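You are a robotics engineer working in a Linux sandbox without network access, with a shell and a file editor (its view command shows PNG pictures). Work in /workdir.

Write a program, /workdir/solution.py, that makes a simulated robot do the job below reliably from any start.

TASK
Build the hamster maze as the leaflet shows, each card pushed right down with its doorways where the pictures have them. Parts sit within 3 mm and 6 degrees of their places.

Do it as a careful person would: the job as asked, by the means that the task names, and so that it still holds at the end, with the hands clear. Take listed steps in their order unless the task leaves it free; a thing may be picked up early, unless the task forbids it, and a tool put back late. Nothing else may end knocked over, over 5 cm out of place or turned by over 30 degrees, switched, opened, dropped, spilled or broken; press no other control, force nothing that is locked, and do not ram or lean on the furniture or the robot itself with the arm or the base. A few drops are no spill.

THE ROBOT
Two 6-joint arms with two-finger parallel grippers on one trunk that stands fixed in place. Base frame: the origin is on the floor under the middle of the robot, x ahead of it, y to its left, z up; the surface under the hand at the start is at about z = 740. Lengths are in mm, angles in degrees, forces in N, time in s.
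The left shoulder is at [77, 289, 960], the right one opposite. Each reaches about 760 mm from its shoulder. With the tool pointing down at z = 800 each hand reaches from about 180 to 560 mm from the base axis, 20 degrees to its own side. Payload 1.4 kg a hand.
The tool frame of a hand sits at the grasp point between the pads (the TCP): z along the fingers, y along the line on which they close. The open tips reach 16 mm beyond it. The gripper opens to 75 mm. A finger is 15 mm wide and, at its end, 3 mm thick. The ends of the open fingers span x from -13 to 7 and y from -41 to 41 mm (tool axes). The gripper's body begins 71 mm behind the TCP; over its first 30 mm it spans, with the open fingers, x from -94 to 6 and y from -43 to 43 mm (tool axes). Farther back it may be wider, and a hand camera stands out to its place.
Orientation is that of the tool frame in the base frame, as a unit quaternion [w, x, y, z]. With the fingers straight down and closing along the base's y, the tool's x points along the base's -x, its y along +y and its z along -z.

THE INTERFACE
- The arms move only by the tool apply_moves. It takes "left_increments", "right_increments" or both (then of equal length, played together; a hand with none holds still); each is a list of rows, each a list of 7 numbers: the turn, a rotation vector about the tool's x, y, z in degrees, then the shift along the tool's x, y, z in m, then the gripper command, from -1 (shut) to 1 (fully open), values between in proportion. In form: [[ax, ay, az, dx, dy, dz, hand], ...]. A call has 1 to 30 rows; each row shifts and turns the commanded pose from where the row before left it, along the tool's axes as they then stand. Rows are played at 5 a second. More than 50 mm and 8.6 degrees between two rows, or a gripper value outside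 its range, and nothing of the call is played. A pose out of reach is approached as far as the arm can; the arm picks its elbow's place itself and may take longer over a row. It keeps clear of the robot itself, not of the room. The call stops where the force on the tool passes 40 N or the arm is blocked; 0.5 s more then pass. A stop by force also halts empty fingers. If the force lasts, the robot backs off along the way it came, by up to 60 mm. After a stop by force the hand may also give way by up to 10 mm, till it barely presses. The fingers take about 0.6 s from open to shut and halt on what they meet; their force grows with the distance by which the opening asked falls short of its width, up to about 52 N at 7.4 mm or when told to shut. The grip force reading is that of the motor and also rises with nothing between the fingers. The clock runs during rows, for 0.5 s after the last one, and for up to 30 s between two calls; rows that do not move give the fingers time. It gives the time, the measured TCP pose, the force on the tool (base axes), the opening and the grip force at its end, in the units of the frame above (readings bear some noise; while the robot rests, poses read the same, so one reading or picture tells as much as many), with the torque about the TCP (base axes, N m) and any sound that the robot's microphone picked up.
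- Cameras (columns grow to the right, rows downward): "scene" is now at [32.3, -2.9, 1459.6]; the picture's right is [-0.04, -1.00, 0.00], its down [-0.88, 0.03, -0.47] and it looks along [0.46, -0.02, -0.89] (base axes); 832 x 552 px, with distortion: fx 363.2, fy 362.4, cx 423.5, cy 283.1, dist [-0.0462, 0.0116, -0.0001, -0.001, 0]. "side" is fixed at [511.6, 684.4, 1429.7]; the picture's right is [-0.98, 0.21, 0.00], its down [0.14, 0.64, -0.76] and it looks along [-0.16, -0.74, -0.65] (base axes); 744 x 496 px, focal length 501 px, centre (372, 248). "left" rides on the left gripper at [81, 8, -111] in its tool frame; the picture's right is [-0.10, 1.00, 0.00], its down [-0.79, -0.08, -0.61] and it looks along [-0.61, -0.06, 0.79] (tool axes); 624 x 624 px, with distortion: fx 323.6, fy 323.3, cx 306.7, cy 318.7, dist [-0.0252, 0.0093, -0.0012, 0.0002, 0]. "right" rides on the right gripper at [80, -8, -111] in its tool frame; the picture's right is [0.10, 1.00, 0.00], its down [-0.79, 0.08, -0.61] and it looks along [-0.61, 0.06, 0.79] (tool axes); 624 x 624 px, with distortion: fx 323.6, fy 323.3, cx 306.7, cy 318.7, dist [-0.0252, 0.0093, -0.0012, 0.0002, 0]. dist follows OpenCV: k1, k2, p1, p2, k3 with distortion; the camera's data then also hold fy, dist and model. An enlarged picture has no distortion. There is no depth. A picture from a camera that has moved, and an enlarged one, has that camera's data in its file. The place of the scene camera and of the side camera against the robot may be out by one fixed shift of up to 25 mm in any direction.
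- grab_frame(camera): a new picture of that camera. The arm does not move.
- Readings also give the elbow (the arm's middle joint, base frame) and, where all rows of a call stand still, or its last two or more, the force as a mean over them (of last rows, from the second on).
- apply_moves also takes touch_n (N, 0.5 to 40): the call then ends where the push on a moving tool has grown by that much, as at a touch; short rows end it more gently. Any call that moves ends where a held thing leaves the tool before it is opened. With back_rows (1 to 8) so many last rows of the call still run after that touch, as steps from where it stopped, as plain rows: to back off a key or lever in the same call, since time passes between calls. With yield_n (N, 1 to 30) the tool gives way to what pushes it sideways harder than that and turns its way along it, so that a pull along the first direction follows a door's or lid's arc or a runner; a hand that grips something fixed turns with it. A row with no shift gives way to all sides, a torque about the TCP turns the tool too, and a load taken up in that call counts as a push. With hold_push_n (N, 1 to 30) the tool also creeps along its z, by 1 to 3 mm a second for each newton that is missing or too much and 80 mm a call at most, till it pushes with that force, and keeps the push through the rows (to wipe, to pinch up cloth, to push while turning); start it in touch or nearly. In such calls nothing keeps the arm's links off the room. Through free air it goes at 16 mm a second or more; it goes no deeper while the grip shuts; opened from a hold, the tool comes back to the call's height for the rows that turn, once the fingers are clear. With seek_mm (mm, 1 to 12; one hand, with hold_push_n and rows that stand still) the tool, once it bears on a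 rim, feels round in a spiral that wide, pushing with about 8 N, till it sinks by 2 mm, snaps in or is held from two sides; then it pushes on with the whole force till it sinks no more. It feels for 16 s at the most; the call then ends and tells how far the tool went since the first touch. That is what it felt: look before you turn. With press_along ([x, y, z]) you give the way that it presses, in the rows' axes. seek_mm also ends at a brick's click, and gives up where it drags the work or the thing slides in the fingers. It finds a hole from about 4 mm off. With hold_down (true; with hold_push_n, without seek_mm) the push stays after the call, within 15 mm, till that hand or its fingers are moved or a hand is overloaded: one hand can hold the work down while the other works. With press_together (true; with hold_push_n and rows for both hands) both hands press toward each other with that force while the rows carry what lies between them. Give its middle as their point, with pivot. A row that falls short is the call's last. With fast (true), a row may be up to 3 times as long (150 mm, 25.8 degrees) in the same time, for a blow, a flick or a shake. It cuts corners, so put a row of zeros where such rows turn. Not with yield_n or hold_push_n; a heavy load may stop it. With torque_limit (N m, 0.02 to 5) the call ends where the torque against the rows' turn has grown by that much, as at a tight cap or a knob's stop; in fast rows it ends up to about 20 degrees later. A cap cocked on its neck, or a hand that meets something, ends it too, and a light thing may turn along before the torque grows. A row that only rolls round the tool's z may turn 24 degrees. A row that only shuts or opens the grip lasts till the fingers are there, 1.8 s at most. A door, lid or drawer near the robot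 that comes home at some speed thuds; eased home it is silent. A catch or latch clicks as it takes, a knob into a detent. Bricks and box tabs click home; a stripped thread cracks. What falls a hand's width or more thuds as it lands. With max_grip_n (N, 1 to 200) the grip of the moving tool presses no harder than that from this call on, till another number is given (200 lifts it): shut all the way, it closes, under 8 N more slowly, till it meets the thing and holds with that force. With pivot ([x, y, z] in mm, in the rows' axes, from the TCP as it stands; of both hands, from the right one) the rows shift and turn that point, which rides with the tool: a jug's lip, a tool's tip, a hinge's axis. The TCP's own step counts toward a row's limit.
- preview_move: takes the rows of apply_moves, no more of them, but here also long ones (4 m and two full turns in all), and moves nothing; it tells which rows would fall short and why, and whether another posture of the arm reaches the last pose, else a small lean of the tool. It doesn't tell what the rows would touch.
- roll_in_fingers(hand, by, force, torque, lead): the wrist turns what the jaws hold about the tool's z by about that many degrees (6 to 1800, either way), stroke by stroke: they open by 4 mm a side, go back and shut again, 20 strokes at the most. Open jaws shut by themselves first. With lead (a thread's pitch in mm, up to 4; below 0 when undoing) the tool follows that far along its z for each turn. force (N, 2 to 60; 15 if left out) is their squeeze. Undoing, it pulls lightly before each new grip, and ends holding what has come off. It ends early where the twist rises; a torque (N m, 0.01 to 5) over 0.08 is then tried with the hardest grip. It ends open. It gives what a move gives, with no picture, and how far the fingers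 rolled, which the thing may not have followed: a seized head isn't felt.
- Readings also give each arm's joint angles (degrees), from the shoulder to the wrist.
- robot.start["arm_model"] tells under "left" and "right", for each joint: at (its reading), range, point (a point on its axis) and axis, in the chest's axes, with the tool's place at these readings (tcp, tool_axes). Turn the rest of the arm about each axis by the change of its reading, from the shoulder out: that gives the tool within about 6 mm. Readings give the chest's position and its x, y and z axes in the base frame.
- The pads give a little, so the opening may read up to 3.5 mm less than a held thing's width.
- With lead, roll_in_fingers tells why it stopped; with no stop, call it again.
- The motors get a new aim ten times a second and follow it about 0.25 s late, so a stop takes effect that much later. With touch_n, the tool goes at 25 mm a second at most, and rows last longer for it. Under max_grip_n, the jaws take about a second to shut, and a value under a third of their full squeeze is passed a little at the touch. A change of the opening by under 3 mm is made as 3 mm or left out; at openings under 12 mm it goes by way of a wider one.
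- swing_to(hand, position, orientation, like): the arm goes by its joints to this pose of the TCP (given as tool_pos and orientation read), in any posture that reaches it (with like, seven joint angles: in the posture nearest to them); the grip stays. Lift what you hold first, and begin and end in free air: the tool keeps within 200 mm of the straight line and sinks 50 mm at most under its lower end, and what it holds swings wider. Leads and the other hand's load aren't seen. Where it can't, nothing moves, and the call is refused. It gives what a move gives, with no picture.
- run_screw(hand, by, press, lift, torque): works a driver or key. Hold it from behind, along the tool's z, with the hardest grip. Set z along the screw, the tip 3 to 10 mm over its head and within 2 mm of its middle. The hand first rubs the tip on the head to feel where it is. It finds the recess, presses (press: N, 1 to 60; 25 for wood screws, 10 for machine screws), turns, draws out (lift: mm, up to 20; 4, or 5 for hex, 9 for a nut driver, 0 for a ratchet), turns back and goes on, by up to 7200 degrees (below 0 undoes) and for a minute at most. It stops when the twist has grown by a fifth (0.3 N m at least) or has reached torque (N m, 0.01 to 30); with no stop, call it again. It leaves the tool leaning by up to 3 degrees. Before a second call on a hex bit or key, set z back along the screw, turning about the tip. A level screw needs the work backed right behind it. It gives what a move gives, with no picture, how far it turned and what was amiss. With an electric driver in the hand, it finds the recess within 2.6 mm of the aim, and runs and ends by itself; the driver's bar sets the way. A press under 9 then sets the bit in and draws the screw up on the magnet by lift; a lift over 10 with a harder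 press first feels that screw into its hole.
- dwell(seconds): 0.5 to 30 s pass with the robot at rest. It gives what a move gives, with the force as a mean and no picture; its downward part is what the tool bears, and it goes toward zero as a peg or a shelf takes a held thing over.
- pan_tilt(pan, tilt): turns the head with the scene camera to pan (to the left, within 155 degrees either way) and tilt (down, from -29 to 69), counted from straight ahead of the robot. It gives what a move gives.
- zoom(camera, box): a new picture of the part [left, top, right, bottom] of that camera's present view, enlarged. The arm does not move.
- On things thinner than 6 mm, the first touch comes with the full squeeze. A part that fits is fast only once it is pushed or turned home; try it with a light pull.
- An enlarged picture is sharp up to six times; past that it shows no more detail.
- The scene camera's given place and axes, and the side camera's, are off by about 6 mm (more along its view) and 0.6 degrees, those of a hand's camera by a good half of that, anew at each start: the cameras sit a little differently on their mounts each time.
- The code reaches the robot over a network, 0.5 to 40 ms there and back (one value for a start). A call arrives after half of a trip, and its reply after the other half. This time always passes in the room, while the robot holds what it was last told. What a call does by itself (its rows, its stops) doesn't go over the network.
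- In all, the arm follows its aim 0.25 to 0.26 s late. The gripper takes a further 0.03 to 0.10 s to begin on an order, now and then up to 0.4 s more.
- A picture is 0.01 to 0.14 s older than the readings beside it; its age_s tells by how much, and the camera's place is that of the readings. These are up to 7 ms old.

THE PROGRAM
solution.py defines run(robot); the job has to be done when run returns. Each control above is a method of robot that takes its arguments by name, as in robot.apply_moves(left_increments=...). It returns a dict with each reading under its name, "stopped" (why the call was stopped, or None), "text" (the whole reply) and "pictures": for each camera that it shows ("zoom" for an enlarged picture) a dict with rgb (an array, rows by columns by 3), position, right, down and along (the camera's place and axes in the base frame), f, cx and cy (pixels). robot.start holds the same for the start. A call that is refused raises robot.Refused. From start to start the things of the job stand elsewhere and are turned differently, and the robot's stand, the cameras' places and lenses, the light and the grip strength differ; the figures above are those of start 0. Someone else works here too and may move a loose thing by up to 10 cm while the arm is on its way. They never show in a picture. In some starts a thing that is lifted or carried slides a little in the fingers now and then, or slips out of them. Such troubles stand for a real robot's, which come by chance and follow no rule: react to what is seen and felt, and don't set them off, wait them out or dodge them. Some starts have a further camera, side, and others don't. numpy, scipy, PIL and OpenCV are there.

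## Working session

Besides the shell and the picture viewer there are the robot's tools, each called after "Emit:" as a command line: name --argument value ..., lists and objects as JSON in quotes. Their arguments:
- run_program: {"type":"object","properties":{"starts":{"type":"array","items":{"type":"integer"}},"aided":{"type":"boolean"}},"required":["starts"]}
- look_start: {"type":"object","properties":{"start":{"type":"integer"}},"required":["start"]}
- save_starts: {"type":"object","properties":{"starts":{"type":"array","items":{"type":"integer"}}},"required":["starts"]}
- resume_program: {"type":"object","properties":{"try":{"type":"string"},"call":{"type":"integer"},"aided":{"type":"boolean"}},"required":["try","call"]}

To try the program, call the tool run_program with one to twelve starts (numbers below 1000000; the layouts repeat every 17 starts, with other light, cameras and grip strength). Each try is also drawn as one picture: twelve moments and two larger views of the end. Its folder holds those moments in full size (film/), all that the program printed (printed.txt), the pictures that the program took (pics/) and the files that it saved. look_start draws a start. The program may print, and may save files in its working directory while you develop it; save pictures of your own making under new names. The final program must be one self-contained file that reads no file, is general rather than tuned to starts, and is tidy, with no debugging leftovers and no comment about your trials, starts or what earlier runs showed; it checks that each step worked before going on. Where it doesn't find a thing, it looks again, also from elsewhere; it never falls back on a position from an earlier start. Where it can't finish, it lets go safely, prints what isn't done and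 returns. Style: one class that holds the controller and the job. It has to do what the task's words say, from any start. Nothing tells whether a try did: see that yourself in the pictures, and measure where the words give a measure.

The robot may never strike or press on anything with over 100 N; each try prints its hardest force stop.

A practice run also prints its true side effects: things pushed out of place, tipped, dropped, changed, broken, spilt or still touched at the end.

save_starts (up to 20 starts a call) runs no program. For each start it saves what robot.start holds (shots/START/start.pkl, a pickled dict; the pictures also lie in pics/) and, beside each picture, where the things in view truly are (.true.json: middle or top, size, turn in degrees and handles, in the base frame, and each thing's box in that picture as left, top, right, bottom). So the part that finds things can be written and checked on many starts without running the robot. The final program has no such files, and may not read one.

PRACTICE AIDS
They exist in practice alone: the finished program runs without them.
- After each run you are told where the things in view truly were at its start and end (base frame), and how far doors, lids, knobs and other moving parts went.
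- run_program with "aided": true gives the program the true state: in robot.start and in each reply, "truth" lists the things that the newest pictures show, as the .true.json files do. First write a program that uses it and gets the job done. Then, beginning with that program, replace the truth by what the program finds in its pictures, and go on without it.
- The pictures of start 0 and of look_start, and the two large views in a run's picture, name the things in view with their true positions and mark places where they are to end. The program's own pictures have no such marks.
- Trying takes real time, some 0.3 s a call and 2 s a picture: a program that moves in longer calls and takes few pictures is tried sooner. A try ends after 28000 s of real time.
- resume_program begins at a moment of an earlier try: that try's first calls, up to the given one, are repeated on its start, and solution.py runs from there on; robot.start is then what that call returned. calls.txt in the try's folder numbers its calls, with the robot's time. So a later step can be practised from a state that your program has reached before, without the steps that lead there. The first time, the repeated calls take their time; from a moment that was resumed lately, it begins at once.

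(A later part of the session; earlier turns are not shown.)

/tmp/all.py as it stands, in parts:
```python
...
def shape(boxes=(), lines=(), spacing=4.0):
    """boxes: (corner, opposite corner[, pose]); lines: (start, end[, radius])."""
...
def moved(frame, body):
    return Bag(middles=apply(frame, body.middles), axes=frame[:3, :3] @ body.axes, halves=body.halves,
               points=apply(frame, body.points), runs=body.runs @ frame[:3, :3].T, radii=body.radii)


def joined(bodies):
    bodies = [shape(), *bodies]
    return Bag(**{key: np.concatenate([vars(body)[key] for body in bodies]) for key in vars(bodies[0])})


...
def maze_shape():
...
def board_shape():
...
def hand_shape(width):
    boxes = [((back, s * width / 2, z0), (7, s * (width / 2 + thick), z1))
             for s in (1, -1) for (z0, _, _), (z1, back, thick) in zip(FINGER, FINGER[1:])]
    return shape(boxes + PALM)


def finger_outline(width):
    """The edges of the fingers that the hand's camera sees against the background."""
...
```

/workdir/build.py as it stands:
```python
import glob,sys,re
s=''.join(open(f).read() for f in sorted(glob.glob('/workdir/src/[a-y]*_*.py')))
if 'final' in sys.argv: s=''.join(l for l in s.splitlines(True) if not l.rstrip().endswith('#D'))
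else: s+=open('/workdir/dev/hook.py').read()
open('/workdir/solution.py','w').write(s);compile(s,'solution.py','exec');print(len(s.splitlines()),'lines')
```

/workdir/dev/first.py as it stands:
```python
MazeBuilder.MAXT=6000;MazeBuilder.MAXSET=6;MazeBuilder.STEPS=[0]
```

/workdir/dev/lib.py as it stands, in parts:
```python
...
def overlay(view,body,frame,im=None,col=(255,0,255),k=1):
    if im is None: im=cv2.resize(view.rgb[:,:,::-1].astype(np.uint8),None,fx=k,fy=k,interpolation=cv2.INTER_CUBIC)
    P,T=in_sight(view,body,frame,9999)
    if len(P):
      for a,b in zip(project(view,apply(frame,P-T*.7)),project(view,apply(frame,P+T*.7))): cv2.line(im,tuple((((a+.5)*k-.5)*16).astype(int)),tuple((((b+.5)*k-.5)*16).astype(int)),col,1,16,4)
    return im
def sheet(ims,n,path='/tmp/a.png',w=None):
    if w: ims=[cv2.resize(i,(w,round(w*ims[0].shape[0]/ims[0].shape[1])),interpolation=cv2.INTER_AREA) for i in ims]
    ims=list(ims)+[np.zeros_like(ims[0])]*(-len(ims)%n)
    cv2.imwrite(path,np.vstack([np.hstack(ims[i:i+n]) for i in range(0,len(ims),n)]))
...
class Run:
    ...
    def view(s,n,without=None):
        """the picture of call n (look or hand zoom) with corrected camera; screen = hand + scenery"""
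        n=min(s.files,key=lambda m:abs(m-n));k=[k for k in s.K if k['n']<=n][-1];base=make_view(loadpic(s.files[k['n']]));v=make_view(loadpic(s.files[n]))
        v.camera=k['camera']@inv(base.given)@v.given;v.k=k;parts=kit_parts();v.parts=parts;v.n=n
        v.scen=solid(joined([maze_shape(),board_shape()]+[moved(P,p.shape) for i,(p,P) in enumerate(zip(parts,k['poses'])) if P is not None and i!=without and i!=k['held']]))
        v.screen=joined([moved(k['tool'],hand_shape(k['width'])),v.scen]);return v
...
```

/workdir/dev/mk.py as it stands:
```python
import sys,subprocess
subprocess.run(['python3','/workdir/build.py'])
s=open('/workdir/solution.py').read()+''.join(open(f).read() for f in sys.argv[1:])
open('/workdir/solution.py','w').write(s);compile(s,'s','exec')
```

```bash
cd /workdir && ./L 604 | grep -v " route \| look " | cut -c1-200 | head -90
```

```text
 4 mount left 0.98 [5.04 2.45 -7.7 -0.27 -0.22 -0.15]
 8 mount right 0.97 [-0.55 -2.09 0.62 0.24 0.36 0.11]
 11 kit 0.76 [531.37 -39.54 766.32] [0.43 0.03 -0.55]
 11 leaflet 0.84 [196.38 -10.26 -16.99] -0.49
 20 overview 0.76 [-0.1 0.01 0.09 -0.04 0.08 -0.01]
 21 sighting left hurdle [-260 360 9] 0.75 [-244.35 381.8 -8.]
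 21 sighting left hurdle [-234 362 9] 0.75 [-244.37 381.76 -8.]
 21 sighting left hurdle [12 100 9] 0.98 [0.87 93.47 12.]
 30 examine left hurdle [0.87 93.47 12.] 0.91 84 0.56 [-10.63 102.52 26.76] [0.15 0.98 -0.15] [(0.87, 99), (0.84, 81), (0.76, 90), (0.76, 90)]
 30 study [0.87 0.84 0.76 0.76]
 36 examine left hurdle [-10.63 102.52 26.76] 0.64 38 0.97 [3.46 108.92 28.] [0.01 1. 0.] [(0.78, 90), (0.78, 132), (0.77, 47), (0.76, 90)]
 36 study [0.95 1.26 1.5 0.91]
 36 PICK left hurdle right 53.4 width 18 span 29.0 gape 12 [0.1 1.11 35.13 3.97 0.24] [0.04 0.45 -0.89] [-0.03 85.27 26.96]
 49 follow 0.78 116 0.65 [-0.22 0.97 0.24]
 59 follow 0.7 100 0.84 [-0.03 0.65 0.13]
 65 follow 0.66 98 0.8 [-0. 1. -0.07]
 67 at grasp [0.13 -0.09 -0.72 -0.99 0.25 -0.05]
 68 width 23.8
 70 gripped 0.3 39 [0.54 0.39 0.04 0.52 0.24 -4.54] [0.16 0.19 0.38 2.12 1.46 0.63] [-0.29 -0.02 -0.19 1.93 0.35 -4.13]
 70 gripped 0.48 68 [0.58 0.6 0.07 1.96 -0.91 -3.68] [0.14 0.16 0.34 1.83 1.55 0.57] [-0.23 4.79 0.56 20.69 -0.29 -0.69]
 70 gripped 0.5 70 [0.98 0.72 0.17 -1.06 2.16 1.92] [0.12 0.16 0.33 1.6 1.33 0.54] [-0.64 7.89 1.71 32.39 -0.16 5.37]
STOPPED 71 stopped in row 4 (right hand): the held thing left the tool; the commanded pose is now the measured one
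SOUND 71 ['stopped in row 4 (right hand): the held thing left the tool; the commanded pose is now the measured one']
 71 SHORT right stopped in row 4 (right hand): the held thing left the tool; the commanded pose is now the measured one []
 73 SETBACK the left hurdle has slipped out of the fingers
 83 examine left hurdle [-0.41 92.8 5.99] 0.56 84 0.46 [10.04 92.22 12.] [0.97 0.24 0.] [(0.63, 90), (0.55, 90), (0.52, 90), (0.46, 90)]
 83 study [0.63 0.55 0.52 0.46]
 89 examine left hurdle [10.04 92.22 12.] 0.61 83 0.81 [4.34 92.81 12.] [0.97 0.24 0.] [(0.77, 90), (0.77, 90), (0.72, 90), (0.57, 92)]
 89 study [1.06 0.83 0.78 0.71]
 89 PICK left hurdle left 37.6 width 18 span 19.0 gape 12 [-5.82 -2.43 0.38 -4.13 0.16] [0.05 -0.24 -0.97] [5.11 90.02 28.21]
 94 follow 0.74 39 0.79 [3.11 0. -0.]
 102 follow 0.74 32 0.72 [0.36 0. 0.]
 112 follow 0.0 0 0 [0. 0. 0.]
 124 at grasp [3.37 -2.41 3.54 0.14 0.28 -0.13]
 125 width 17.5
 127 gripped 0.0 0 [0. 0. 0. 0. 0. 0.] [1.5 1.5 0.4 3. 3. 4.] [0. 0. 0. -0. 0. 0.]
 127 gripped 0.0 0 [0. 0. 0. 0. 0. 0.] [1.5 1.5 0.4 3. 3. 4.] [-0. 0.09 0. 0.45 -0. 0.07]
 127 gripped 0.0 0 [0. 0. 0. 0. 0. 0.] [1.5 1.5 0.4 3. 3. 4.] [-0. 0.18 0. 0.9 -0. 0.14]
 131 gripped 0.65 79 [-0.05 -1.09 0.2 -2.49 1.07 -0.53] [0.14 0.42 0.36 0.43 0.96 0.32] [0.59 -0.06 0.05 -1.69 2.18 -0.15]
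 131 gripped 0.65 79 [-0.04 -1.07 0.2 -2.55 1.37 -0.7] [0.14 0.42 0.36 0.43 0.98 0.34] [0.59 -0.04 0.05 -1.58 2.17 -0.16]
 131 gripped 0.64 79 [-0.04 -1.07 0.2 -2.62 1.67 -0.87] [0.14 0.42 0.36 0.43 0.98 0.34] [0.58 -0.03 0.06 -1.47 2.17 -0.17]
 131 gripped 0.65 79 [-0.05 -1.09 0.2 -2.49 1.07 -0.53] [0.14 0.42 0.36 0.43 0.96 0.32] [0.59 -0.06 0.05 -1.69 2.18 -0.15]
 132 held 0.65 79 [0. -0. -0.03 0.02 0. 0.03] slid 0.65 81 [0.04 -0.09 0.17] 0.13 
 132 PLACE 31.6 [-67.63 321.32 9.75] [-0.26 0.96 -0.] False
 136 held 0.65 80 [0. 0.06 -0.02 0. 0. 0.21] slid 0.66 81 [0.05 -0.14 0.23] 0.17 
 139 held 0.66 82 [0. -0. 0.01 0.01 0. 0.13] slid 0.66 81 [0.04 -0.08 0.16] 0.11 
 141 set down [0.69 0.71 0.05 -0. 0.11 -0.52] -0.82
 151 examine left hurdle [-70. 330. 6.] 0.74 119 0.91 [-74.57 328.97 6.] [-0.29 0.96 0.] [(0.95, 90), (0.86, 90), (0.66, 90), (0.64, 142)]
 151 study [0.95 0.86 0.66 0.64]
 156 examine left hurdle [-74.57 328.97 6.] 0.74 113 0.58 [-74.23 329.04 6.] [-0.3 0.95 0.] [(0.84, 90), (0.76, 90), (0.73, 90), (0.73, 90)]
 156 study [1.78 1.62 0.95 0.99]
 156 PICK left hurdle left 22.3 width 44 span 44 gape 22 [0.19 -0.61 -0.77] [-77.9 340.82 19.15]
 161 follow 0.61 87 0.78 [-0.1 0. -0.]
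 169 follow 0.74 105 0.78 [0.05 0. -0.]
 179 follow 0.75 108 0.76 [0.07 0. -0.]
 181 at grasp [-0.21 0.92 0.63 0.03 0.26 -0.29]
 182 width 43.1
 184 gripped 0.72 94 [0.2 -0.36 0.23 -4.05 -1.04 -0.02] [0.13 0.07 0.29 0.78 1.48 0.23] [0.87 0.13 -0.14 0.17 -4.17 0.15]
 184 gripped 0.71 94 [0.1 -0.02 0.33 0.23 0.08 0.23] [0.14 0.07 0.3 0.83 1.53 0.26] [-0.33 0.12 0.22 0.11 0.25 0.09]
 184 gripped 0.71 94 [0.19 -0.37 0.23 -4. -1.21 0.46] [0.13 0.07 0.29 0.78 1.48 0.23] [0.87 0.15 -0.14 0.24 -4.18 0.2]
 188 gripped 0.72 94 [0.12 -0.03 0.31 0.12 0.18 0.05] [0.14 0.07 0.3 0.85 1.53 0.26] [-0.31 0.11 0.2 0.07 0.17 0.13]
 188 gripped 0.71 94 [0.11 -0.04 0.31 0.15 0.09 0.28] [0.14 0.07 0.3 0.85 1.53 0.26] [-0.31 0.12 0.2 0.11 0.17 0.16]
 188 gripped 0.71 94 [0.11 -0.04 0.31 0.17 0.02 0.52] [0.14 0.07 0.3 0.85 1.53 0.26] [-0.31 0.13 0.2 0.16 0.17 0.19]
 188 gripped 0.71 94 [-0. 0. 0.14 -0.3 0.05 -0.01] [0.14 0.07 0.29 0.77 1.46 0.25] [0.86 0.16 -0.04 0.29 -4.44 0.24]
 189 held 0.66 88 [0.01 0.02 -0.56 -0. 0. 0.04] slid 0.7 93 [0.03 0.12 0.68] 0.42 
 189 PLACE 18.3 [-70.78 331.36 0.88] [0.09 -0.15 0.98] False
 193 held 0.62 82 [-0. 0.02 -0.05 0.06 0. -0.03] slid 0.72 94 [-0.04 -0.42 1.62] 0.58 
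 200 held 0.73 95 [-0. 0. 0.18 -0.01 -0. -0.] slid 0.69 91 [-0.07 0.12 0.16] 0.16 
 202 set down [2.05 -0.8 -0.75 0.35 -0.48 -0.01] -0.6
 212 examine left hurdle [-70. 330. 9.] 0.77 118 1.0 [-73.14 330.57 9.] [-0. 0. 1.] [(1.0, 0), (0.99, 180), (0.55, 39), (0.45, 129)]
 212 study [1. 0.99 0.55 0.45]
 217 examine left hurdle [-73.14 330.57 9.] 0.83 99 1.0 [-72.77 330.67 9.] [-0. 0. 1.] [(1.04, 0), (0.92, 180), (0.6, 90), (0.6, 90)]
 217 study [2.04 1.9 0.85 0.89]
 217 PICK left hurdle left 8.3 width 12 span 12 gape 22 [0.3 0.17 -0.94] [-69.48 332.59 23.44]
 222 follow 0.79 105 1.0 [0.2 0.07 0.02]
 226 follow 0.82 110 1.0 [0.07 0.03 -0.02]
 230 follow 0.87 117 0.83 [-0.37 -0.17 -0.06]
 234 at grasp [-0.57 -0.26 -0.31 0.08 0.06 -0.02]
 235 width 11.1
 237 gripped 0.83 80 [0.12 0.07 0.15 0.47 0.41 -0.11] [0.44 0.26 0.32 0.74 0.78 0.24] [0.21 0.17 0.08 0.54 -0.12 -0.31]
 237 gripped 0.83 80 [0.12 0.07 0.15 0.46 0.4 -0.15] [0.44 0.26 0.32 0.74 0.78 0.24] [0.21 0.17 0.08 0.55 -0.11 -0.31]
 237 gripped 0.84 83 [0.21 0.11 0.17 0.16 0.65 -0.21] [0.32 0.2 0.32 0.69 0.66 0.23] [0.39 0.16 0.01 0.44 -0.48 -0.3]
 240 held 0.81 83 [0. 0.02 -0.4 -0.04 0. 0.04] slid 0.83 85 [0.04 -0.73 1.92] 2.2 
 240 PLACE 6.6 [0. 93. 6.] [0. 0. 1.] True
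 247 overview 0.76 [-0.46 -0.05 0.98 0.19 -0.07 0.13]
 248 side view scene 0.74 729 [-0.56 0.54 -0.08 -0.16 -0.03 0.31] [0.15 0.06 0.2]
 248 closely 0.9 173 [-0.21 -0.04 0.71 -0.13 -0.76 -0.15] slid 0.9 172 [-0.16 0.7 -0.94] 0.13 
 248 held 0.87 89 [0. -0.01 0.15 -0.07 0. -0.01] slid 0.87 89 [0.02 0.14 0.09] 0.09 
 253 held 1.0 11 [0. -0.01 0.07 -0. 0. 0.01] slid 0.91 10 [-0. 0.07 -0.] 0.01 
 253 hover [0.2 -0.2 2.56 0.21 -0.23 2.54] 5.39
```

```bash
cd /workdir && ./L 604 | awk '$1>=250' | grep -v " route " | cut -c1-200 | head -40; python3 - <<'EOF'
import cv2,glob
fs=sorted(glob.glob('/workdir/runs/062_start604/pics/*zoom.png'),key=lambda f:int(f.split('/')[-1].split('_')[0]))
cv2.imwrite('/tmp/a.png',cv2.imread(fs[-1]))
EOF
```

```text
STOPPED 71 stopped in row 4 (right hand): the held thing left the tool; the commanded pose is now the measured one
SOUND 71 ['stopped in row 4 (right hand): the held thing left the tool; the commanded pose is now the measured one']
 253 look left 0.83 609 [0.03 0.53 -0.01 0.06 0.18 0.49] [0.08 0.05 0.04 0.04]
 253 held 1.0 11 [0. -0.01 0.07 -0. 0. 0.01] slid 0.91 10 [-0. 0.07 -0.] 0.01 
 253 hover [0.2 -0.2 2.56 0.21 -0.23 2.54] 5.39
 255 down [-0.05 -0.7 0.42 -0.05 0.14 -0.02]
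 256 look left 0.83 545 [0.15 0.14 0.08 0.03 0.07 0.2] [0.1 0.05 0.04 0.05]
 256 depth [-0.17 -0.58 0.31 -0.02 0.19 -0.17] True
 256 IN left hurdle True
 266 look left 0.78 1173 [-0.05 -1.07 0.5 0.21 0.07 -0.04] [0.07 0.08 0.08 0.02]
 267 examine left hurdle [0. 93. 15.] 0.81 83 0.43 [-1.84 93.22 15.] [-0. -0. 1.] [(0.84, 0), (0.64, 180), (0.54, 90), (0.53, 90)]
 267 study [0.84 0.64 0.54 0.53]
 267 placed True 0.86 [-1.84 0.22 0.]
```

View /tmp/a.png

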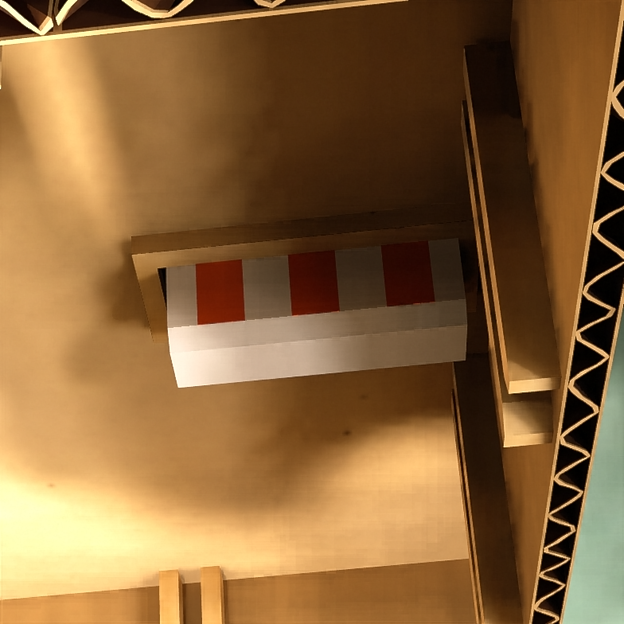

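```bash
cd /workdir && cat > dev/t103.py <<'EOF'
exec(open('/workdir/dev/lib.py').read())
R=Run('runs/058_start604');ims=[]
for n in (283,292):
    v=R.view(n);k=v.k
    K=joined([maze_shape(),board_shape(),moved(v.parts[1].goal,v.parts[1].shape)])
    v.screen=moved(k['tool'],hand_shape(k['width']))
    im=overlay(v,K,np.eye(4),k=2.5);v.screen=shape()
    im=overlay(v,finger_outline(k['width']+0.8),k['tool'],im=im,k=2.5,col=(0,255,0))
    ims.append(im[560:1160,:])
sheet(ims,1)
EOF
python3 dev/t103.py
```

```text
(no output)
```

View /tmp/a.png

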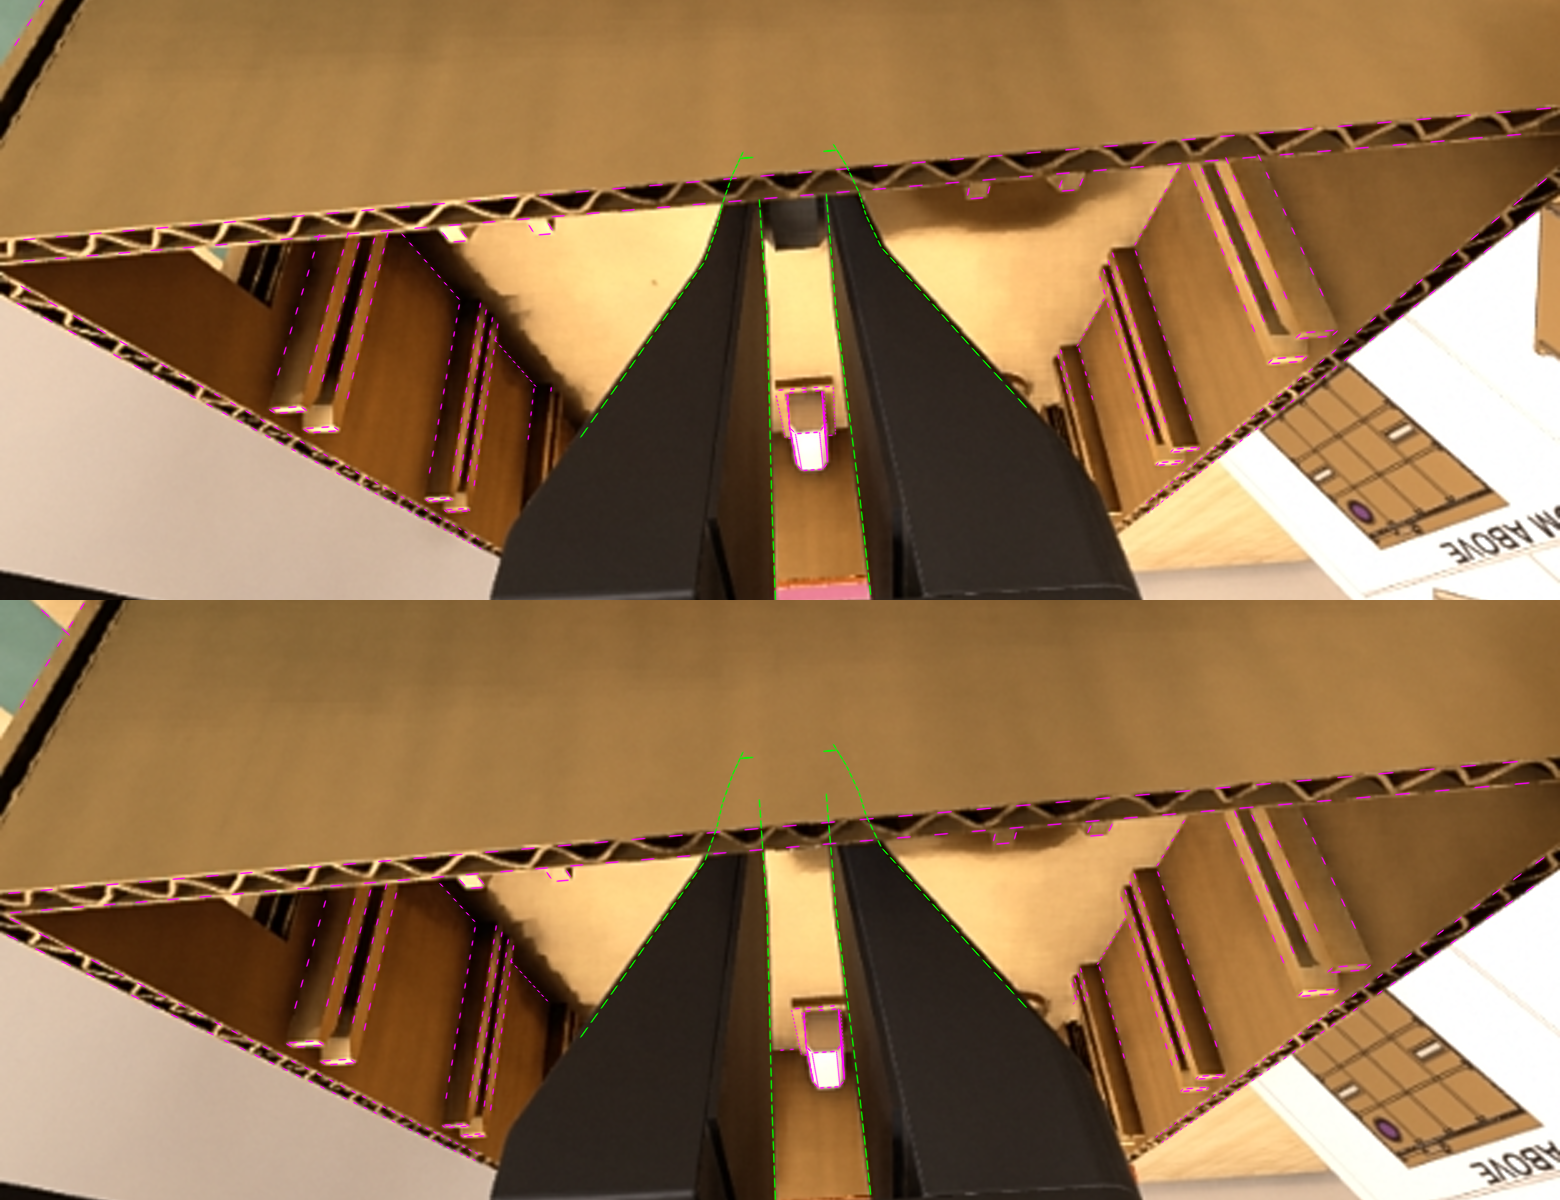

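```bash
cd /workdir && python3 dev/mk.py dev/first.py
```

```text
2120 lines
```

Emit:
run_program --starts '[604,621,638,609,610,611,612,613,617,618]'

```text
start 604: the program ran to its end; ended at 560 s after 307 calls; force stops 0; side effects: none; picture: runs/063_start604/film.png
truly, at the start (base frame, mm): striped hurdle middle [461.0, 237.0, 766.0], turned 175.0 degrees; striped hurdle middle [646.0, 127.0, 766.0], turned 180.0 degrees; purple treat cup middle [495.0, 374.0, 751.0], turned 180.0 degrees; blue maze card middle [538.0, 150.0, 785.0], turned 0.0 degrees; yellow maze card middle [538.0, 212.0, 785.0], turned 0.0 degrees; pink maze card middle [558.0, -272.0, 785.0], turned 0.0 degrees; white maze card middle [558.0, -324.0, 785.0], turned 0.0 degrees; orange maze card middle [558.0, -220.0, 785.0], turned 0.0 degrees; green start gate middle [598.0, -385.0, 795.0], turned -90.0 degrees; red goal gate middle [523.0, -385.0, 795.0], turned -90.0 degrees; black maze flag middle [623.0, 287.0, 814.0], turned -90.0 degrees
truly, at the end (base frame, mm): striped hurdle middle [523.0, -132.0, 772.0], turned 90.0 degrees; striped hurdle middle [522.0, 53.0, 772.0], turned 90.0 degrees; purple treat cup middle [585.0, -134.0, 774.0], turned -162.0 degrees; blue maze card middle [538.0, 150.0, 785.0], turned 0.0 degrees; yellow maze card middle [538.0, 212.0, 785.0], turned 0.0 degrees; pink maze card middle [558.0, -272.0, 785.0], turned 0.0 degrees; white maze card middle [558.0, -324.0, 785.0], turned 0.0 degrees; orange maze card middle [558.0, -220.0, 785.0], turned 0.0 degrees; green start gate middle [598.0, -385.0, 795.0], turned -90.0 degrees; red goal gate middle [523.0, -385.0, 795.0], turned -90.0 degrees; black maze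 flag middle [623.0, 287.0, 814.0], turned -90.0 degrees
Not in place: blue card, yellow card, pink card, white card, orange card, green gate, red gate, flag
real 834 cpu 153 {'apply_moves': 320, 'dwell': 97, 'grab_frame': 50, 'pan_tilt': 4, 'zoom': 29, 'swing_to': 24}

start 621: the program ran to its end; ended at 643 s after 359 calls; force stops 0; side effects: none; picture: runs/063_start621/film.png
truly, at the start (base frame, mm): striped hurdle middle [461.0, 237.0, 766.0], turned 175.0 degrees; striped hurdle middle [646.0, 127.0, 766.0], turned 180.0 degrees; purple treat cup middle [495.0, 374.0, 751.0], turned 180.0 degrees; blue maze card middle [538.0, 150.0, 785.0], turned 0.0 degrees; yellow maze card middle [538.0, 212.0, 785.0], turned 0.0 degrees; pink maze card middle [558.0, -272.0, 785.0], turned 0.0 degrees; white maze card middle [558.0, -324.0, 785.0], turned 0.0 degrees; orange maze card middle [558.0, -220.0, 785.0], turned 0.0 degrees; green start gate middle [598.0, -385.0, 795.0], turned -90.0 degrees; red goal gate middle [523.0, -385.0, 795.0], turned -90.0 degrees; black maze flag middle [623.0, 287.0, 814.0], turned -90.0 degrees
truly, at the end (base frame, mm): striped hurdle middle [523.0, -134.0, 772.0], turned 90.0 degrees; striped hurdle middle [523.0, 53.0, 772.0], turned 90.0 degrees; purple treat cup middle [584.0, -134.0, 774.0], turned -81.0 degrees; blue maze card middle [538.0, 150.0, 785.0], turned 0.0 degrees; yellow maze card middle [538.0, 212.0, 785.0], turned 0.0 degrees; pink maze card middle [558.0, -272.0, 785.0], turned 0.0 degrees; white maze card middle [558.0, -324.0, 785.0], turned 0.0 degrees; orange maze card middle [558.0, -220.0, 785.0], turned 0.0 degrees; green start gate middle [598.0, -385.0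, 795.0], turned -90.0 degrees; red goal gate middle [523.0, -385.0, 795.0], turned -90.0 degrees; black maze flag middle [623.0, 287.0, 814.0], turned -90.0 degrees
Not in place: blue card, yellow card, pink card, white card, orange card, green gate, red gate, flag
real 950 cpu 159 {'apply_moves': 373, 'dwell': 120, 'grab_frame': 63, 'pan_tilt': 4, 'zoom': 36, 'swing_to': 36}

start 638: the program ran to its end; ended at 590 s after 338 calls; force stops 0; side effects: none; picture: runs/063_start638/film.png
truly, at the start (base frame, mm): striped hurdle middle [461.0, 237.0, 766.0], turned 175.0 degrees; striped hurdle middle [646.0, 127.0, 766.0], turned 180.0 degrees; purple treat cup middle [495.0, 374.0, 751.0], turned 180.0 degrees; blue maze card middle [538.0, 150.0, 785.0], turned 0.0 degrees; yellow maze card middle [538.0, 212.0, 785.0], turned 0.0 degrees; pink maze card middle [558.0, -272.0, 785.0], turned 0.0 degrees; white maze card middle [558.0, -324.0, 785.0], turned 0.0 degrees; orange maze card middle [558.0, -220.0, 785.0], turned 0.0 degrees; green start gate middle [598.0, -385.0, 795.0], turned -90.0 degrees; red goal gate middle [523.0, -385.0, 795.0], turned -90.0 degrees; black maze flag middle [623.0, 287.0, 814.0], turned -90.0 degrees
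truly, at the end (base frame, mm): striped hurdle middle [522.0, 53.0, 772.0], turned 90.0 degrees; striped hurdle middle [522.0, -133.0, 772.0], turned -90.0 degrees; purple treat cup middle [585.0, -133.0, 774.0], turned -162.0 degrees; blue maze card middle [538.0, 150.0, 785.0], turned 0.0 degrees; yellow maze card middle [538.0, 212.0, 785.0], turned 0.0 degrees; pink maze card middle [558.0, -272.0, 785.0], turned 0.0 degrees; white maze card middle [558.0, -324.0, 785.0], turned 0.0 degrees; orange maze card middle [558.0, -220.0, 785.0], turned 0.0 degrees; green start gate middle [598.0, -385.0, 795.0], turned -90.0 degrees; red goal gate middle [523.0, -385.0, 795.0], turned -90.0 degrees; black maze flag middle [623.0, 287.0, 814.0], turned -90.0 degrees
Not in place: blue card, yellow card, pink card, white card, orange card, green gate, red gate, flag
real 906 cpu 160 {'apply_moves': 331, 'dwell': 109, 'grab_frame': 60, 'pan_tilt': 4, 'zoom': 33, 'swing_to': 34}

start 609: the program ran to its end; ended at 339 s after 210 calls; force stops 0; side effects: none; picture: runs/063_start609/film.png
truly, at the start (base frame, mm): striped hurdle middle [358.0, 427.0, 766.0], turned -61.0 degrees; striped hurdle middle [289.0, 284.0, 766.0], turned -112.0 degrees; purple treat cup middle [482.0, 519.0, 751.0], turned -179.0 degrees; blue maze card middle [438.0, 300.0, 785.0], turned 0.0 degrees; yellow maze card middle [438.0, 362.0, 785.0], turned 0.0 degrees; pink maze card middle [458.0, -122.0, 785.0], turned 0.0 degrees; white maze card middle [458.0, -174.0, 785.0], turned 0.0 degrees; orange maze card middle [458.0, -70.0, 785.0], turned 0.0 degrees; green start gate middle [498.0, -235.0, 795.0], turned -90.0 degrees; red goal gate middle [423.0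, -235.0, 795.0], turned -90.0 degrees; black maze flag middle [523.0, 437.0, 814.0], turned -90.0 degrees; maze base middle [423.0, 110.0, 788.0], turned -90.0 degrees; hamster maze kit board middle [423.0, 110.0, 758.0], turned -90.0 degrees
truly, at the end (base frame, mm): striped hurdle middle [423.0, 17.0, 772.0], turned -90.0 degrees; striped hurdle middle [423.0, 203.0, 772.0], turned -90.0 degrees; purple treat cup middle [486.0, 16.0, 774.0], turned -162.0 degrees; blue maze card middle [438.0, 300.0, 785.0], turned 0.0 degrees; yellow maze card middle [438.0, 362.0, 785.0], turned 0.0 degrees; pink maze card middle [458.0, -122.0, 785.0], turned 0.0 degrees; white maze card middle [458.0, -174.0, 785.0], turned 0.0 degrees; orange maze card middle [458.0, -70.0, 785.0], turned 0.0 degrees; green start gate middle [498.0, -235.0, 795.0], turned -90.0 degrees; red goal gate middle [423.0, -235.0, 795.0], turned -90.0 degrees; black maze flag middle [523.0, 437.0, 814.0], turned -90.0 degrees
Not in place: blue card, yellow card, pink card, white card, orange card, green gate, red gate, flag
real 576 cpu 86 {'apply_moves': 198, 'dwell': 73, 'grab_frame': 41, 'pan_tilt': 7, 'zoom': 23, 'swing_to': 25}

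start 610: the program ran to its end; ended at 630 s after 360 calls; force stops 0; side effects: none; picture: runs/063_start610/film.png
truly, at the start (base frame, mm): striped hurdle middle [491.0, 527.0, 766.0], turned -106.0 degrees; striped hurdle middle [345.0, 540.0, 766.0], turned -5.0 degrees; purple treat cup middle [346.0, 470.0, 768.0], turned -33.0 degrees; blue maze card middle [438.0, 350.0, 785.0], turned 0.0 degrees; yellow maze card middle [438.0, 412.0, 785.0], turned 0.0 degrees; pink maze card middle [458.0, -72.0, 785.0], turned 0.0 degrees; white maze card middle [458.0, -124.0, 785.0], turned 0.0 degrees; orange maze card middle [458.0, -20.0, 785.0], turned 0.0 degrees; green start gate middle [498.0, -185.0, 795.0], turned -90.0 degrees; red goal gate middle [423.0, -185.0, 795.0], turned -90.0 degrees; black maze flag middle [523.0, 487.0, 814.0], turned -90.0 degrees; maze base middle [423.0, 160.0, 788.0], turned -90.0 degrees; hamster maze kit board middle [423.0, 160.0, 758.0], turned -90.0 degrees
truly, at the end (base frame, mm): striped hurdle middle [423.0, 253.0, 772.0], turned 90.0 degrees; striped hurdle middle [423.0, 67.0, 772.0], turned -90.0 degrees; purple treat cup middle [484.0, 68.0, 774.0], turned -44.0 degrees; blue maze card middle [438.0, 350.0, 785.0], turned 0.0 degrees; yellow maze card middle [438.0, 412.0, 785.0], turned 0.0 degrees; pink maze card middle [458.0, -72.0, 785.0], turned 0.0 degrees; white maze card middle [458.0, -124.0, 785.0], turned 0.0 degrees; orange maze card middle [458.0, -20.0, 785.0], turned 0.0 degrees; green start gate middle [498.0, -185.0, 795.0], turned -90.0 degrees; red goal gate middle [423.0, -185.0, 795.0], turned -90.0 degrees; black maze flag middle [523.0, 487.0, 814.0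], turned -90.0 degrees; maze base middle [423.0, 160.0, 788.0], turned -90.0 degrees
Trying anew, as the fingers have missed the left hurdle
Trying anew, as there is no free way for the left hand
Not in place: blue card, yellow card, pink card, white card, orange card, green gate, red gate, flag
real 941 cpu 193 {'apply_moves': 347, 'dwell': 109, 'grab_frame': 59, 'pan_tilt': 6, 'zoom': 51, 'swing_to': 47}

start 611: the program ran to its end; ended at 321 s after 213 calls; force stops 0; side effects: none; picture: runs/063_start611/film.png
truly, at the start (base frame, mm): striped hurdle middle [413.0, 516.0, 766.0], turned 137.0 degrees; striped hurdle middle [471.0, 317.0, 766.0], turned -171.0 degrees; purple treat cup middle [270.0, 570.0, 751.0], turned -45.0 degrees; blue maze card middle [438.0, 350.0, 785.0], turned 0.0 degrees; yellow maze card middle [438.0, 412.0, 785.0], turned 0.0 degrees; pink maze card middle [458.0, -72.0, 785.0], turned 0.0 degrees; white maze card middle [458.0, -124.0, 785.0], turned 0.0 degrees; orange maze card middle [458.0, -20.0, 785.0], turned 0.0 degrees; green start gate middle [498.0, -185.0, 795.0], turned -90.0 degrees; red goal gate middle [423.0, -185.0, 795.0], turned -90.0 degrees; black maze flag middle [523.0, 487.0, 814.0], turned -90.0 degrees; maze base middle [423.0, 160.0, 788.0], turned -90.0 degrees; hamster maze kit board middle [423.0, 160.0, 758.0], turned -90.0 degrees
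truly, at the end (base frame, mm): striped hurdle middle [422.0, 67.0, 772.0], turned 89.0 degrees; striped hurdle middle [423.0, 253.0, 772.0], turned 90.0 degrees; purple treat cup middle [485.0, 68.0, 774.0], turned 180.0 degrees; blue maze card middle [438.0, 350.0, 785.0], turned 0.0 degrees; yellow maze card middle [438.0, 412.0, 785.0], turned 0.0 degrees; pink maze card middle [458.0, -72.0, 785.0], turned 0.0 degrees; white maze card middle [458.0, -124.0, 785.0], turned 0.0 degrees; orange maze card middle [458.0, -20.0, 785.0], turned 0.0 degrees; green start gate middle [498.0, -185.0, 795.0], turned -90.0 degrees; red goal gate middle [423.0, -185.0, 795.0], turned -90.0 degrees; black maze flag middle [523.0, 487.0, 814.0], turned -90.0 degrees; mini soy flask middle [801.0, 365.0, 1435.0], turned -90.0 degrees
Not in place: blue card, yellow card, pink card, white card, orange card, green gate, red gate, flag
real 500 cpu 67 {'apply_moves': 181, 'dwell': 70, 'grab_frame': 41, 'pan_tilt': 4, 'zoom': 23, 'swing_to': 24}

start 612: the program ran to its end; ended at 654 s after 362 calls; force stops 0; side effects: none; picture: runs/063_start612/film.png
truly, at the start (base frame, mm): striped hurdle middle [537.0, 96.0, 746.0], turned 92.0 degrees; striped hurdle middle [277.0, 370.0, 749.0], turned 44.0 degrees; purple treat cup middle [517.0, 13.0, 768.0], turned -5.0 degrees; blue maze card middle [388.0, 150.0, 785.0], turned 0.0 degrees; yellow maze card middle [388.0, 212.0, 785.0], turned 0.0 degrees; pink maze card middle [408.0, -272.0, 785.0], turned 0.0 degrees; white maze card middle [408.0, -324.0, 785.0], turned 0.0 degrees; orange maze card middle [408.0, -220.0, 785.0], turned 0.0 degrees; green start gate middle [448.0, -385.0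, 795.0], turned -90.0 degrees; red goal gate middle [373.0, -385.0, 795.0], turned -90.0 degrees; black maze flag middle [473.0, 287.0, 814.0], turned -90.0 degrees; maze base middle [373.0, -40.0, 788.0], turned -90.0 degrees; hamster maze kit board middle [373.0, -40.0, 758.0], turned -90.0 degrees; hamster maze leaflet middle [672.0, 28.0, 873.0], turned -86.0 degrees
truly, at the end (base frame, mm): striped hurdle middle [372.0, 53.0, 772.0], turned -90.0 degrees; striped hurdle middle [374.0, -132.0, 772.0], turned 90.0 degrees; purple treat cup middle [434.0, -134.0, 774.0], turned -153.0 degrees; blue maze card middle [388.0, 150.0, 785.0], turned 0.0 degrees; yellow maze card middle [388.0, 212.0, 785.0], turned 0.0 degrees; pink maze card middle [408.0, -272.0, 785.0], turned 0.0 degrees; white maze card middle [408.0, -324.0, 785.0], turned 0.0 degrees; orange maze card middle [408.0, -220.0, 785.0], turned 0.0 degrees; green start gate middle [448.0, -385.0, 795.0], turned -90.0 degrees; red goal gate middle [373.0, -385.0, 795.0], turned -90.0 degrees; black maze flag middle [473.0, 287.0, 814.0], turned -90.0 degrees
Not in place: blue card, yellow card, pink card, white card, orange card, green gate, red gate, flag
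real 989 cpu 187 {'apply_moves': 396, 'dwell': 120, 'grab_frame': 65, 'pan_tilt': 8, 'zoom': 43, 'swing_to': 36}

start 613: the program ran to its end; ended at 381 s after 238 calls; force stops 0; side effects: none; picture: runs/063_start613/film.png
truly, at the start (base frame, mm): striped hurdle middle [361.0, 447.0, 766.0], turned -127.0 degrees; striped hurdle middle [499.0, 442.0, 766.0], turned 37.0 degrees; purple treat cup middle [424.0, 406.0, 768.0], turned 125.0 degrees; blue maze card middle [388.0, 250.0, 785.0], turned 0.0 degrees; yellow maze card middle [388.0, 312.0, 785.0], turned 0.0 degrees; pink maze card middle [408.0, -172.0, 785.0], turned 0.0 degrees; white maze card middle [408.0, -224.0, 785.0], turned 0.0 degrees; orange maze card middle [408.0, -120.0, 785.0], turned 0.0 degrees; green start gate middle [448.0, -285.0, 795.0], turned -90.0 degrees; red goal gate middle [373.0, -285.0, 795.0], turned -90.0 degrees; black maze flag middle [473.0, 386.0, 814.0], turned -90.0 degrees; maze base middle [373.0, 60.0, 788.0], turned -90.0 degrees; hamster maze kit board middle [373.0, 60.0, 758.0], turned -90.0 degrees
truly, at the end (base frame, mm): striped hurdle middle [373.0, -33.0, 772.0], turned 88.0 degrees; striped hurdle middle [373.0, 154.0, 772.0], turned -90.0 degrees; purple treat cup middle [436.0, -33.0, 774.0], turned 117.0 degrees; blue maze card middle [388.0, 250.0, 785.0], turned 0.0 degrees; yellow maze card middle [388.0, 312.0, 785.0], turned 0.0 degrees; pink maze card middle [408.0, -172.0, 785.0], turned 0.0 degrees; white maze card middle [408.0, -224.0, 785.0], turned 0.0 degrees; orange maze card middle [408.0, -120.0, 785.0], turned 0.0 degrees; green start gate middle [448.0, -285.0, 795.0], turned -90.0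 degrees; red goal gate middle [373.0, -285.0, 795.0], turned -90.0 degrees; black maze flag middle [473.0, 387.0, 814.0], turned -90.0 degrees
Not in place: blue card, yellow card, pink card, white card, orange card, green gate, red gate, flag
real 578 cpu 76 {'apply_moves': 212, 'dwell': 82, 'grab_frame': 45, 'pan_tilt': 4, 'zoom': 34, 'swing_to': 26}

start 617: the program ran to its end; ended at 683 s after 367 calls; force stops 0; side effects: none; picture: runs/063_start617/film.png
truly, at the start (base frame, mm): striped hurdle middle [635.0, 414.0, 746.0], turned 89.0 degrees; striped hurdle middle [426.0, 378.0, 766.0], turned -172.0 degrees; purple treat cup middle [561.0, 470.0, 751.0], turned -175.0 degrees; blue maze card middle [488.0, 250.0, 785.0], turned 0.0 degrees; yellow maze card middle [488.0, 312.0, 785.0], turned 0.0 degrees; pink maze card middle [508.0, -172.0, 785.0], turned 0.0 degrees; white maze card middle [508.0, -224.0, 785.0], turned 0.0 degrees; orange maze card middle [508.0, -120.0, 785.0], turned 0.0 degrees; green start gate middle [548.0, -285.0, 795.0], turned -90.0 degrees; red goal gate middle [473.0, -285.0, 795.0], turned -90.0 degrees; black maze flag middle [573.0, 387.0, 814.0], turned -90.0 degrees; maze base middle [473.0, 60.0, 788.0], turned -90.0 degrees; hamster maze kit board middle [473.0, 60.0, 758.0], turned -90.0 degrees
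truly, at the end (base frame, mm): striped hurdle middle [473.0, 153.0, 772.0], turned -90.0 degrees; striped hurdle middle [473.0, -33.0, 772.0], turned 90.0 degrees; purple treat cup middle [535.0, -32.0, 774.0], turned -175.0 degrees; blue maze card middle [488.0, 250.0, 785.0], turned 0.0 degrees; yellow maze card middle [488.0, 312.0, 785.0], turned 0.0 degrees; pink maze card middle [508.0, -172.0, 785.0], turned 0.0 degrees; white maze card middle [508.0, -224.0, 785.0], turned 0.0 degrees; orange maze card middle [508.0, -120.0, 785.0], turned 0.0 degrees; green start gate middle [548.0, -285.0, 795.0], turned -90.0 degrees; red goal gate middle [473.0, -285.0, 795.0], turned -90.0 degrees; black maze flag middle [573.0, 387.0, 814.0], turned -90.0 degrees
Not in place: blue card, yellow card, pink card, white card, orange card, green gate, red gate, flag
real 1013 cpu 199 {'apply_moves': 375, 'dwell': 116, 'grab_frame': 67, 'pan_tilt': 4, 'zoom': 58, 'swing_to': 31}

start 618: the program ran to its end; ended at 649 s after 392 calls; force stops 0; side effects: none; picture: runs/063_start618/film.png
truly, at the start (base frame, mm): striped hurdle middle [455.0, 425.0, 766.0], turned -56.0 degrees; striped hurdle middle [492.0, 491.0, 766.0], turned 157.0 degrees; purple treat cup middle [300.0, 469.0, 755.0], turned 88.0 degrees; blue maze card middle [488.0, 300.0, 785.0], turned 0.0 degrees; yellow maze card middle [488.0, 362.0, 785.0], turned 0.0 degrees; pink maze card middle [508.0, -122.0, 785.0], turned 0.0 degrees; white maze card middle [508.0, -174.0, 785.0], turned 0.0 degrees; orange maze card middle [508.0, -70.0, 785.0], turned 0.0 degrees; green start gate middle [548.0, -235.0, 795.0], turned -90.0 degrees; red goal gate middle [473.0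, -235.0, 795.0], turned -90.0 degrees; black maze flag middle [573.0, 437.0, 814.0], turned -90.0 degrees
truly, at the end (base frame, mm): striped hurdle middle [473.0, 17.0, 772.0], turned -89.0 degrees; striped hurdle middle [473.0, 203.0, 772.0], turned 90.0 degrees; purple treat cup middle [536.0, 16.0, 774.0], turned -154.0 degrees; blue maze card middle [488.0, 300.0, 785.0], turned 0.0 degrees; yellow maze card middle [488.0, 362.0, 785.0], turned 0.0 degrees; pink maze card middle [508.0, -122.0, 785.0], turned 0.0 degrees; white maze card middle [508.0, -174.0, 785.0], turned 0.0 degrees; orange maze card middle [508.0, -70.0, 785.0], turned 0.0 degrees; green start gate middle [548.0, -235.0, 795.0], turned -90.0 degrees; red goal gate middle [473.0, -235.0, 795.0], turned -90.0 degrees; black maze flag middle [573.0, 437.0, 814.0], turned -90.0 degrees
Trying anew, as the purple cup has turned too far in the fingers
Trying anew, as the left hand has met something on its way down
Not in place: blue card, yellow card, pink card, white card, orange card, green gate, red gate, flag
real 1013 cpu 160 {'apply_moves': 416, 'dwell': 150, 'grab_frame': 68, 'pan_tilt': 6, 'zoom': 35, 'swing_to': 49}
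```

```bash
cd /workdir; for s in 604 621 638 609 610 611 612 613 617 618; do echo -n "$s: "; ./L $s | awk '$2=="down"{l=$0;gsub(/[\[\]]/," ");z=$5} $2=="depth"{gsub(/[\[\]]/," ");printf " (%s/%s %s)",z,$5,$9} $2=="CAUGHT"{printf " C"} $2=="placed"{printf " %s %s |",$3,$4} $2=="SETBACK"{printf " !!%s",$0} END{print ""}'; done
```

```text
604:  (-0.35/0.12 True) True 0.47 | (0.12/0.12 True) True 0.38 | (-0.61/-0.39 True) True 0.33 |
621:  (-0.5/-0.26 True) True 0.41 | (-0.08/0.1 True) True 0.59 | (-0.84/-0.6 True) True 0.42 |
638:  (-1.2/-0.26 True) True 0.07 | (-0.64/-0.34 True) True 0.32 | (0.48/0.31 True) True 0.36 |
609:  (-0.74/-0.14 True) True 0.48 | (0.04/0.39 True) True 0.3 | (-0.32/-0.35 True) True 0.25 |
610:  (0.14/0.24 True) True 0.41 | (0.38/0.56 True) True 0.39 | !! 186 SETBACK the fingers have missed the left hurdle !! 214 SETBACK there is no free way for the left hand (-0.53/-0.05 True) True 0.36 |
611:  (0.17/0.44 True) True 0.52 | (0.4/0.58 True) True 0.42 | (-0.19/-0.16 True) True 0.39 |
612:  (-0.66/-0.02 True) True 0.24 | (0.09/0.73 True) True 0.27 | (0.08/0.33 True) True 0.38 |
613:  (0.02/0.31 True) True 0.56 | (0.07/0.38 True) True 0.28 | (-0.47/-0.18 True) True 0.51 |
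617:  (-0.6/0.24 True) True 0.22 | (-0.37/0.03 True) True 0.07 | (-0.2/-0.32 True) True 0.26 |
618:  C C C !! 151 SETBACK the purple cup has turned too far in the fingers !! 203 SETBACK the left hand has met something on its way down (-0.49/-0.12 True) True 0.32 | (-1.06/-0.53 True) True 0.45 | (0.41/0.41 True) True 0.52 |
```

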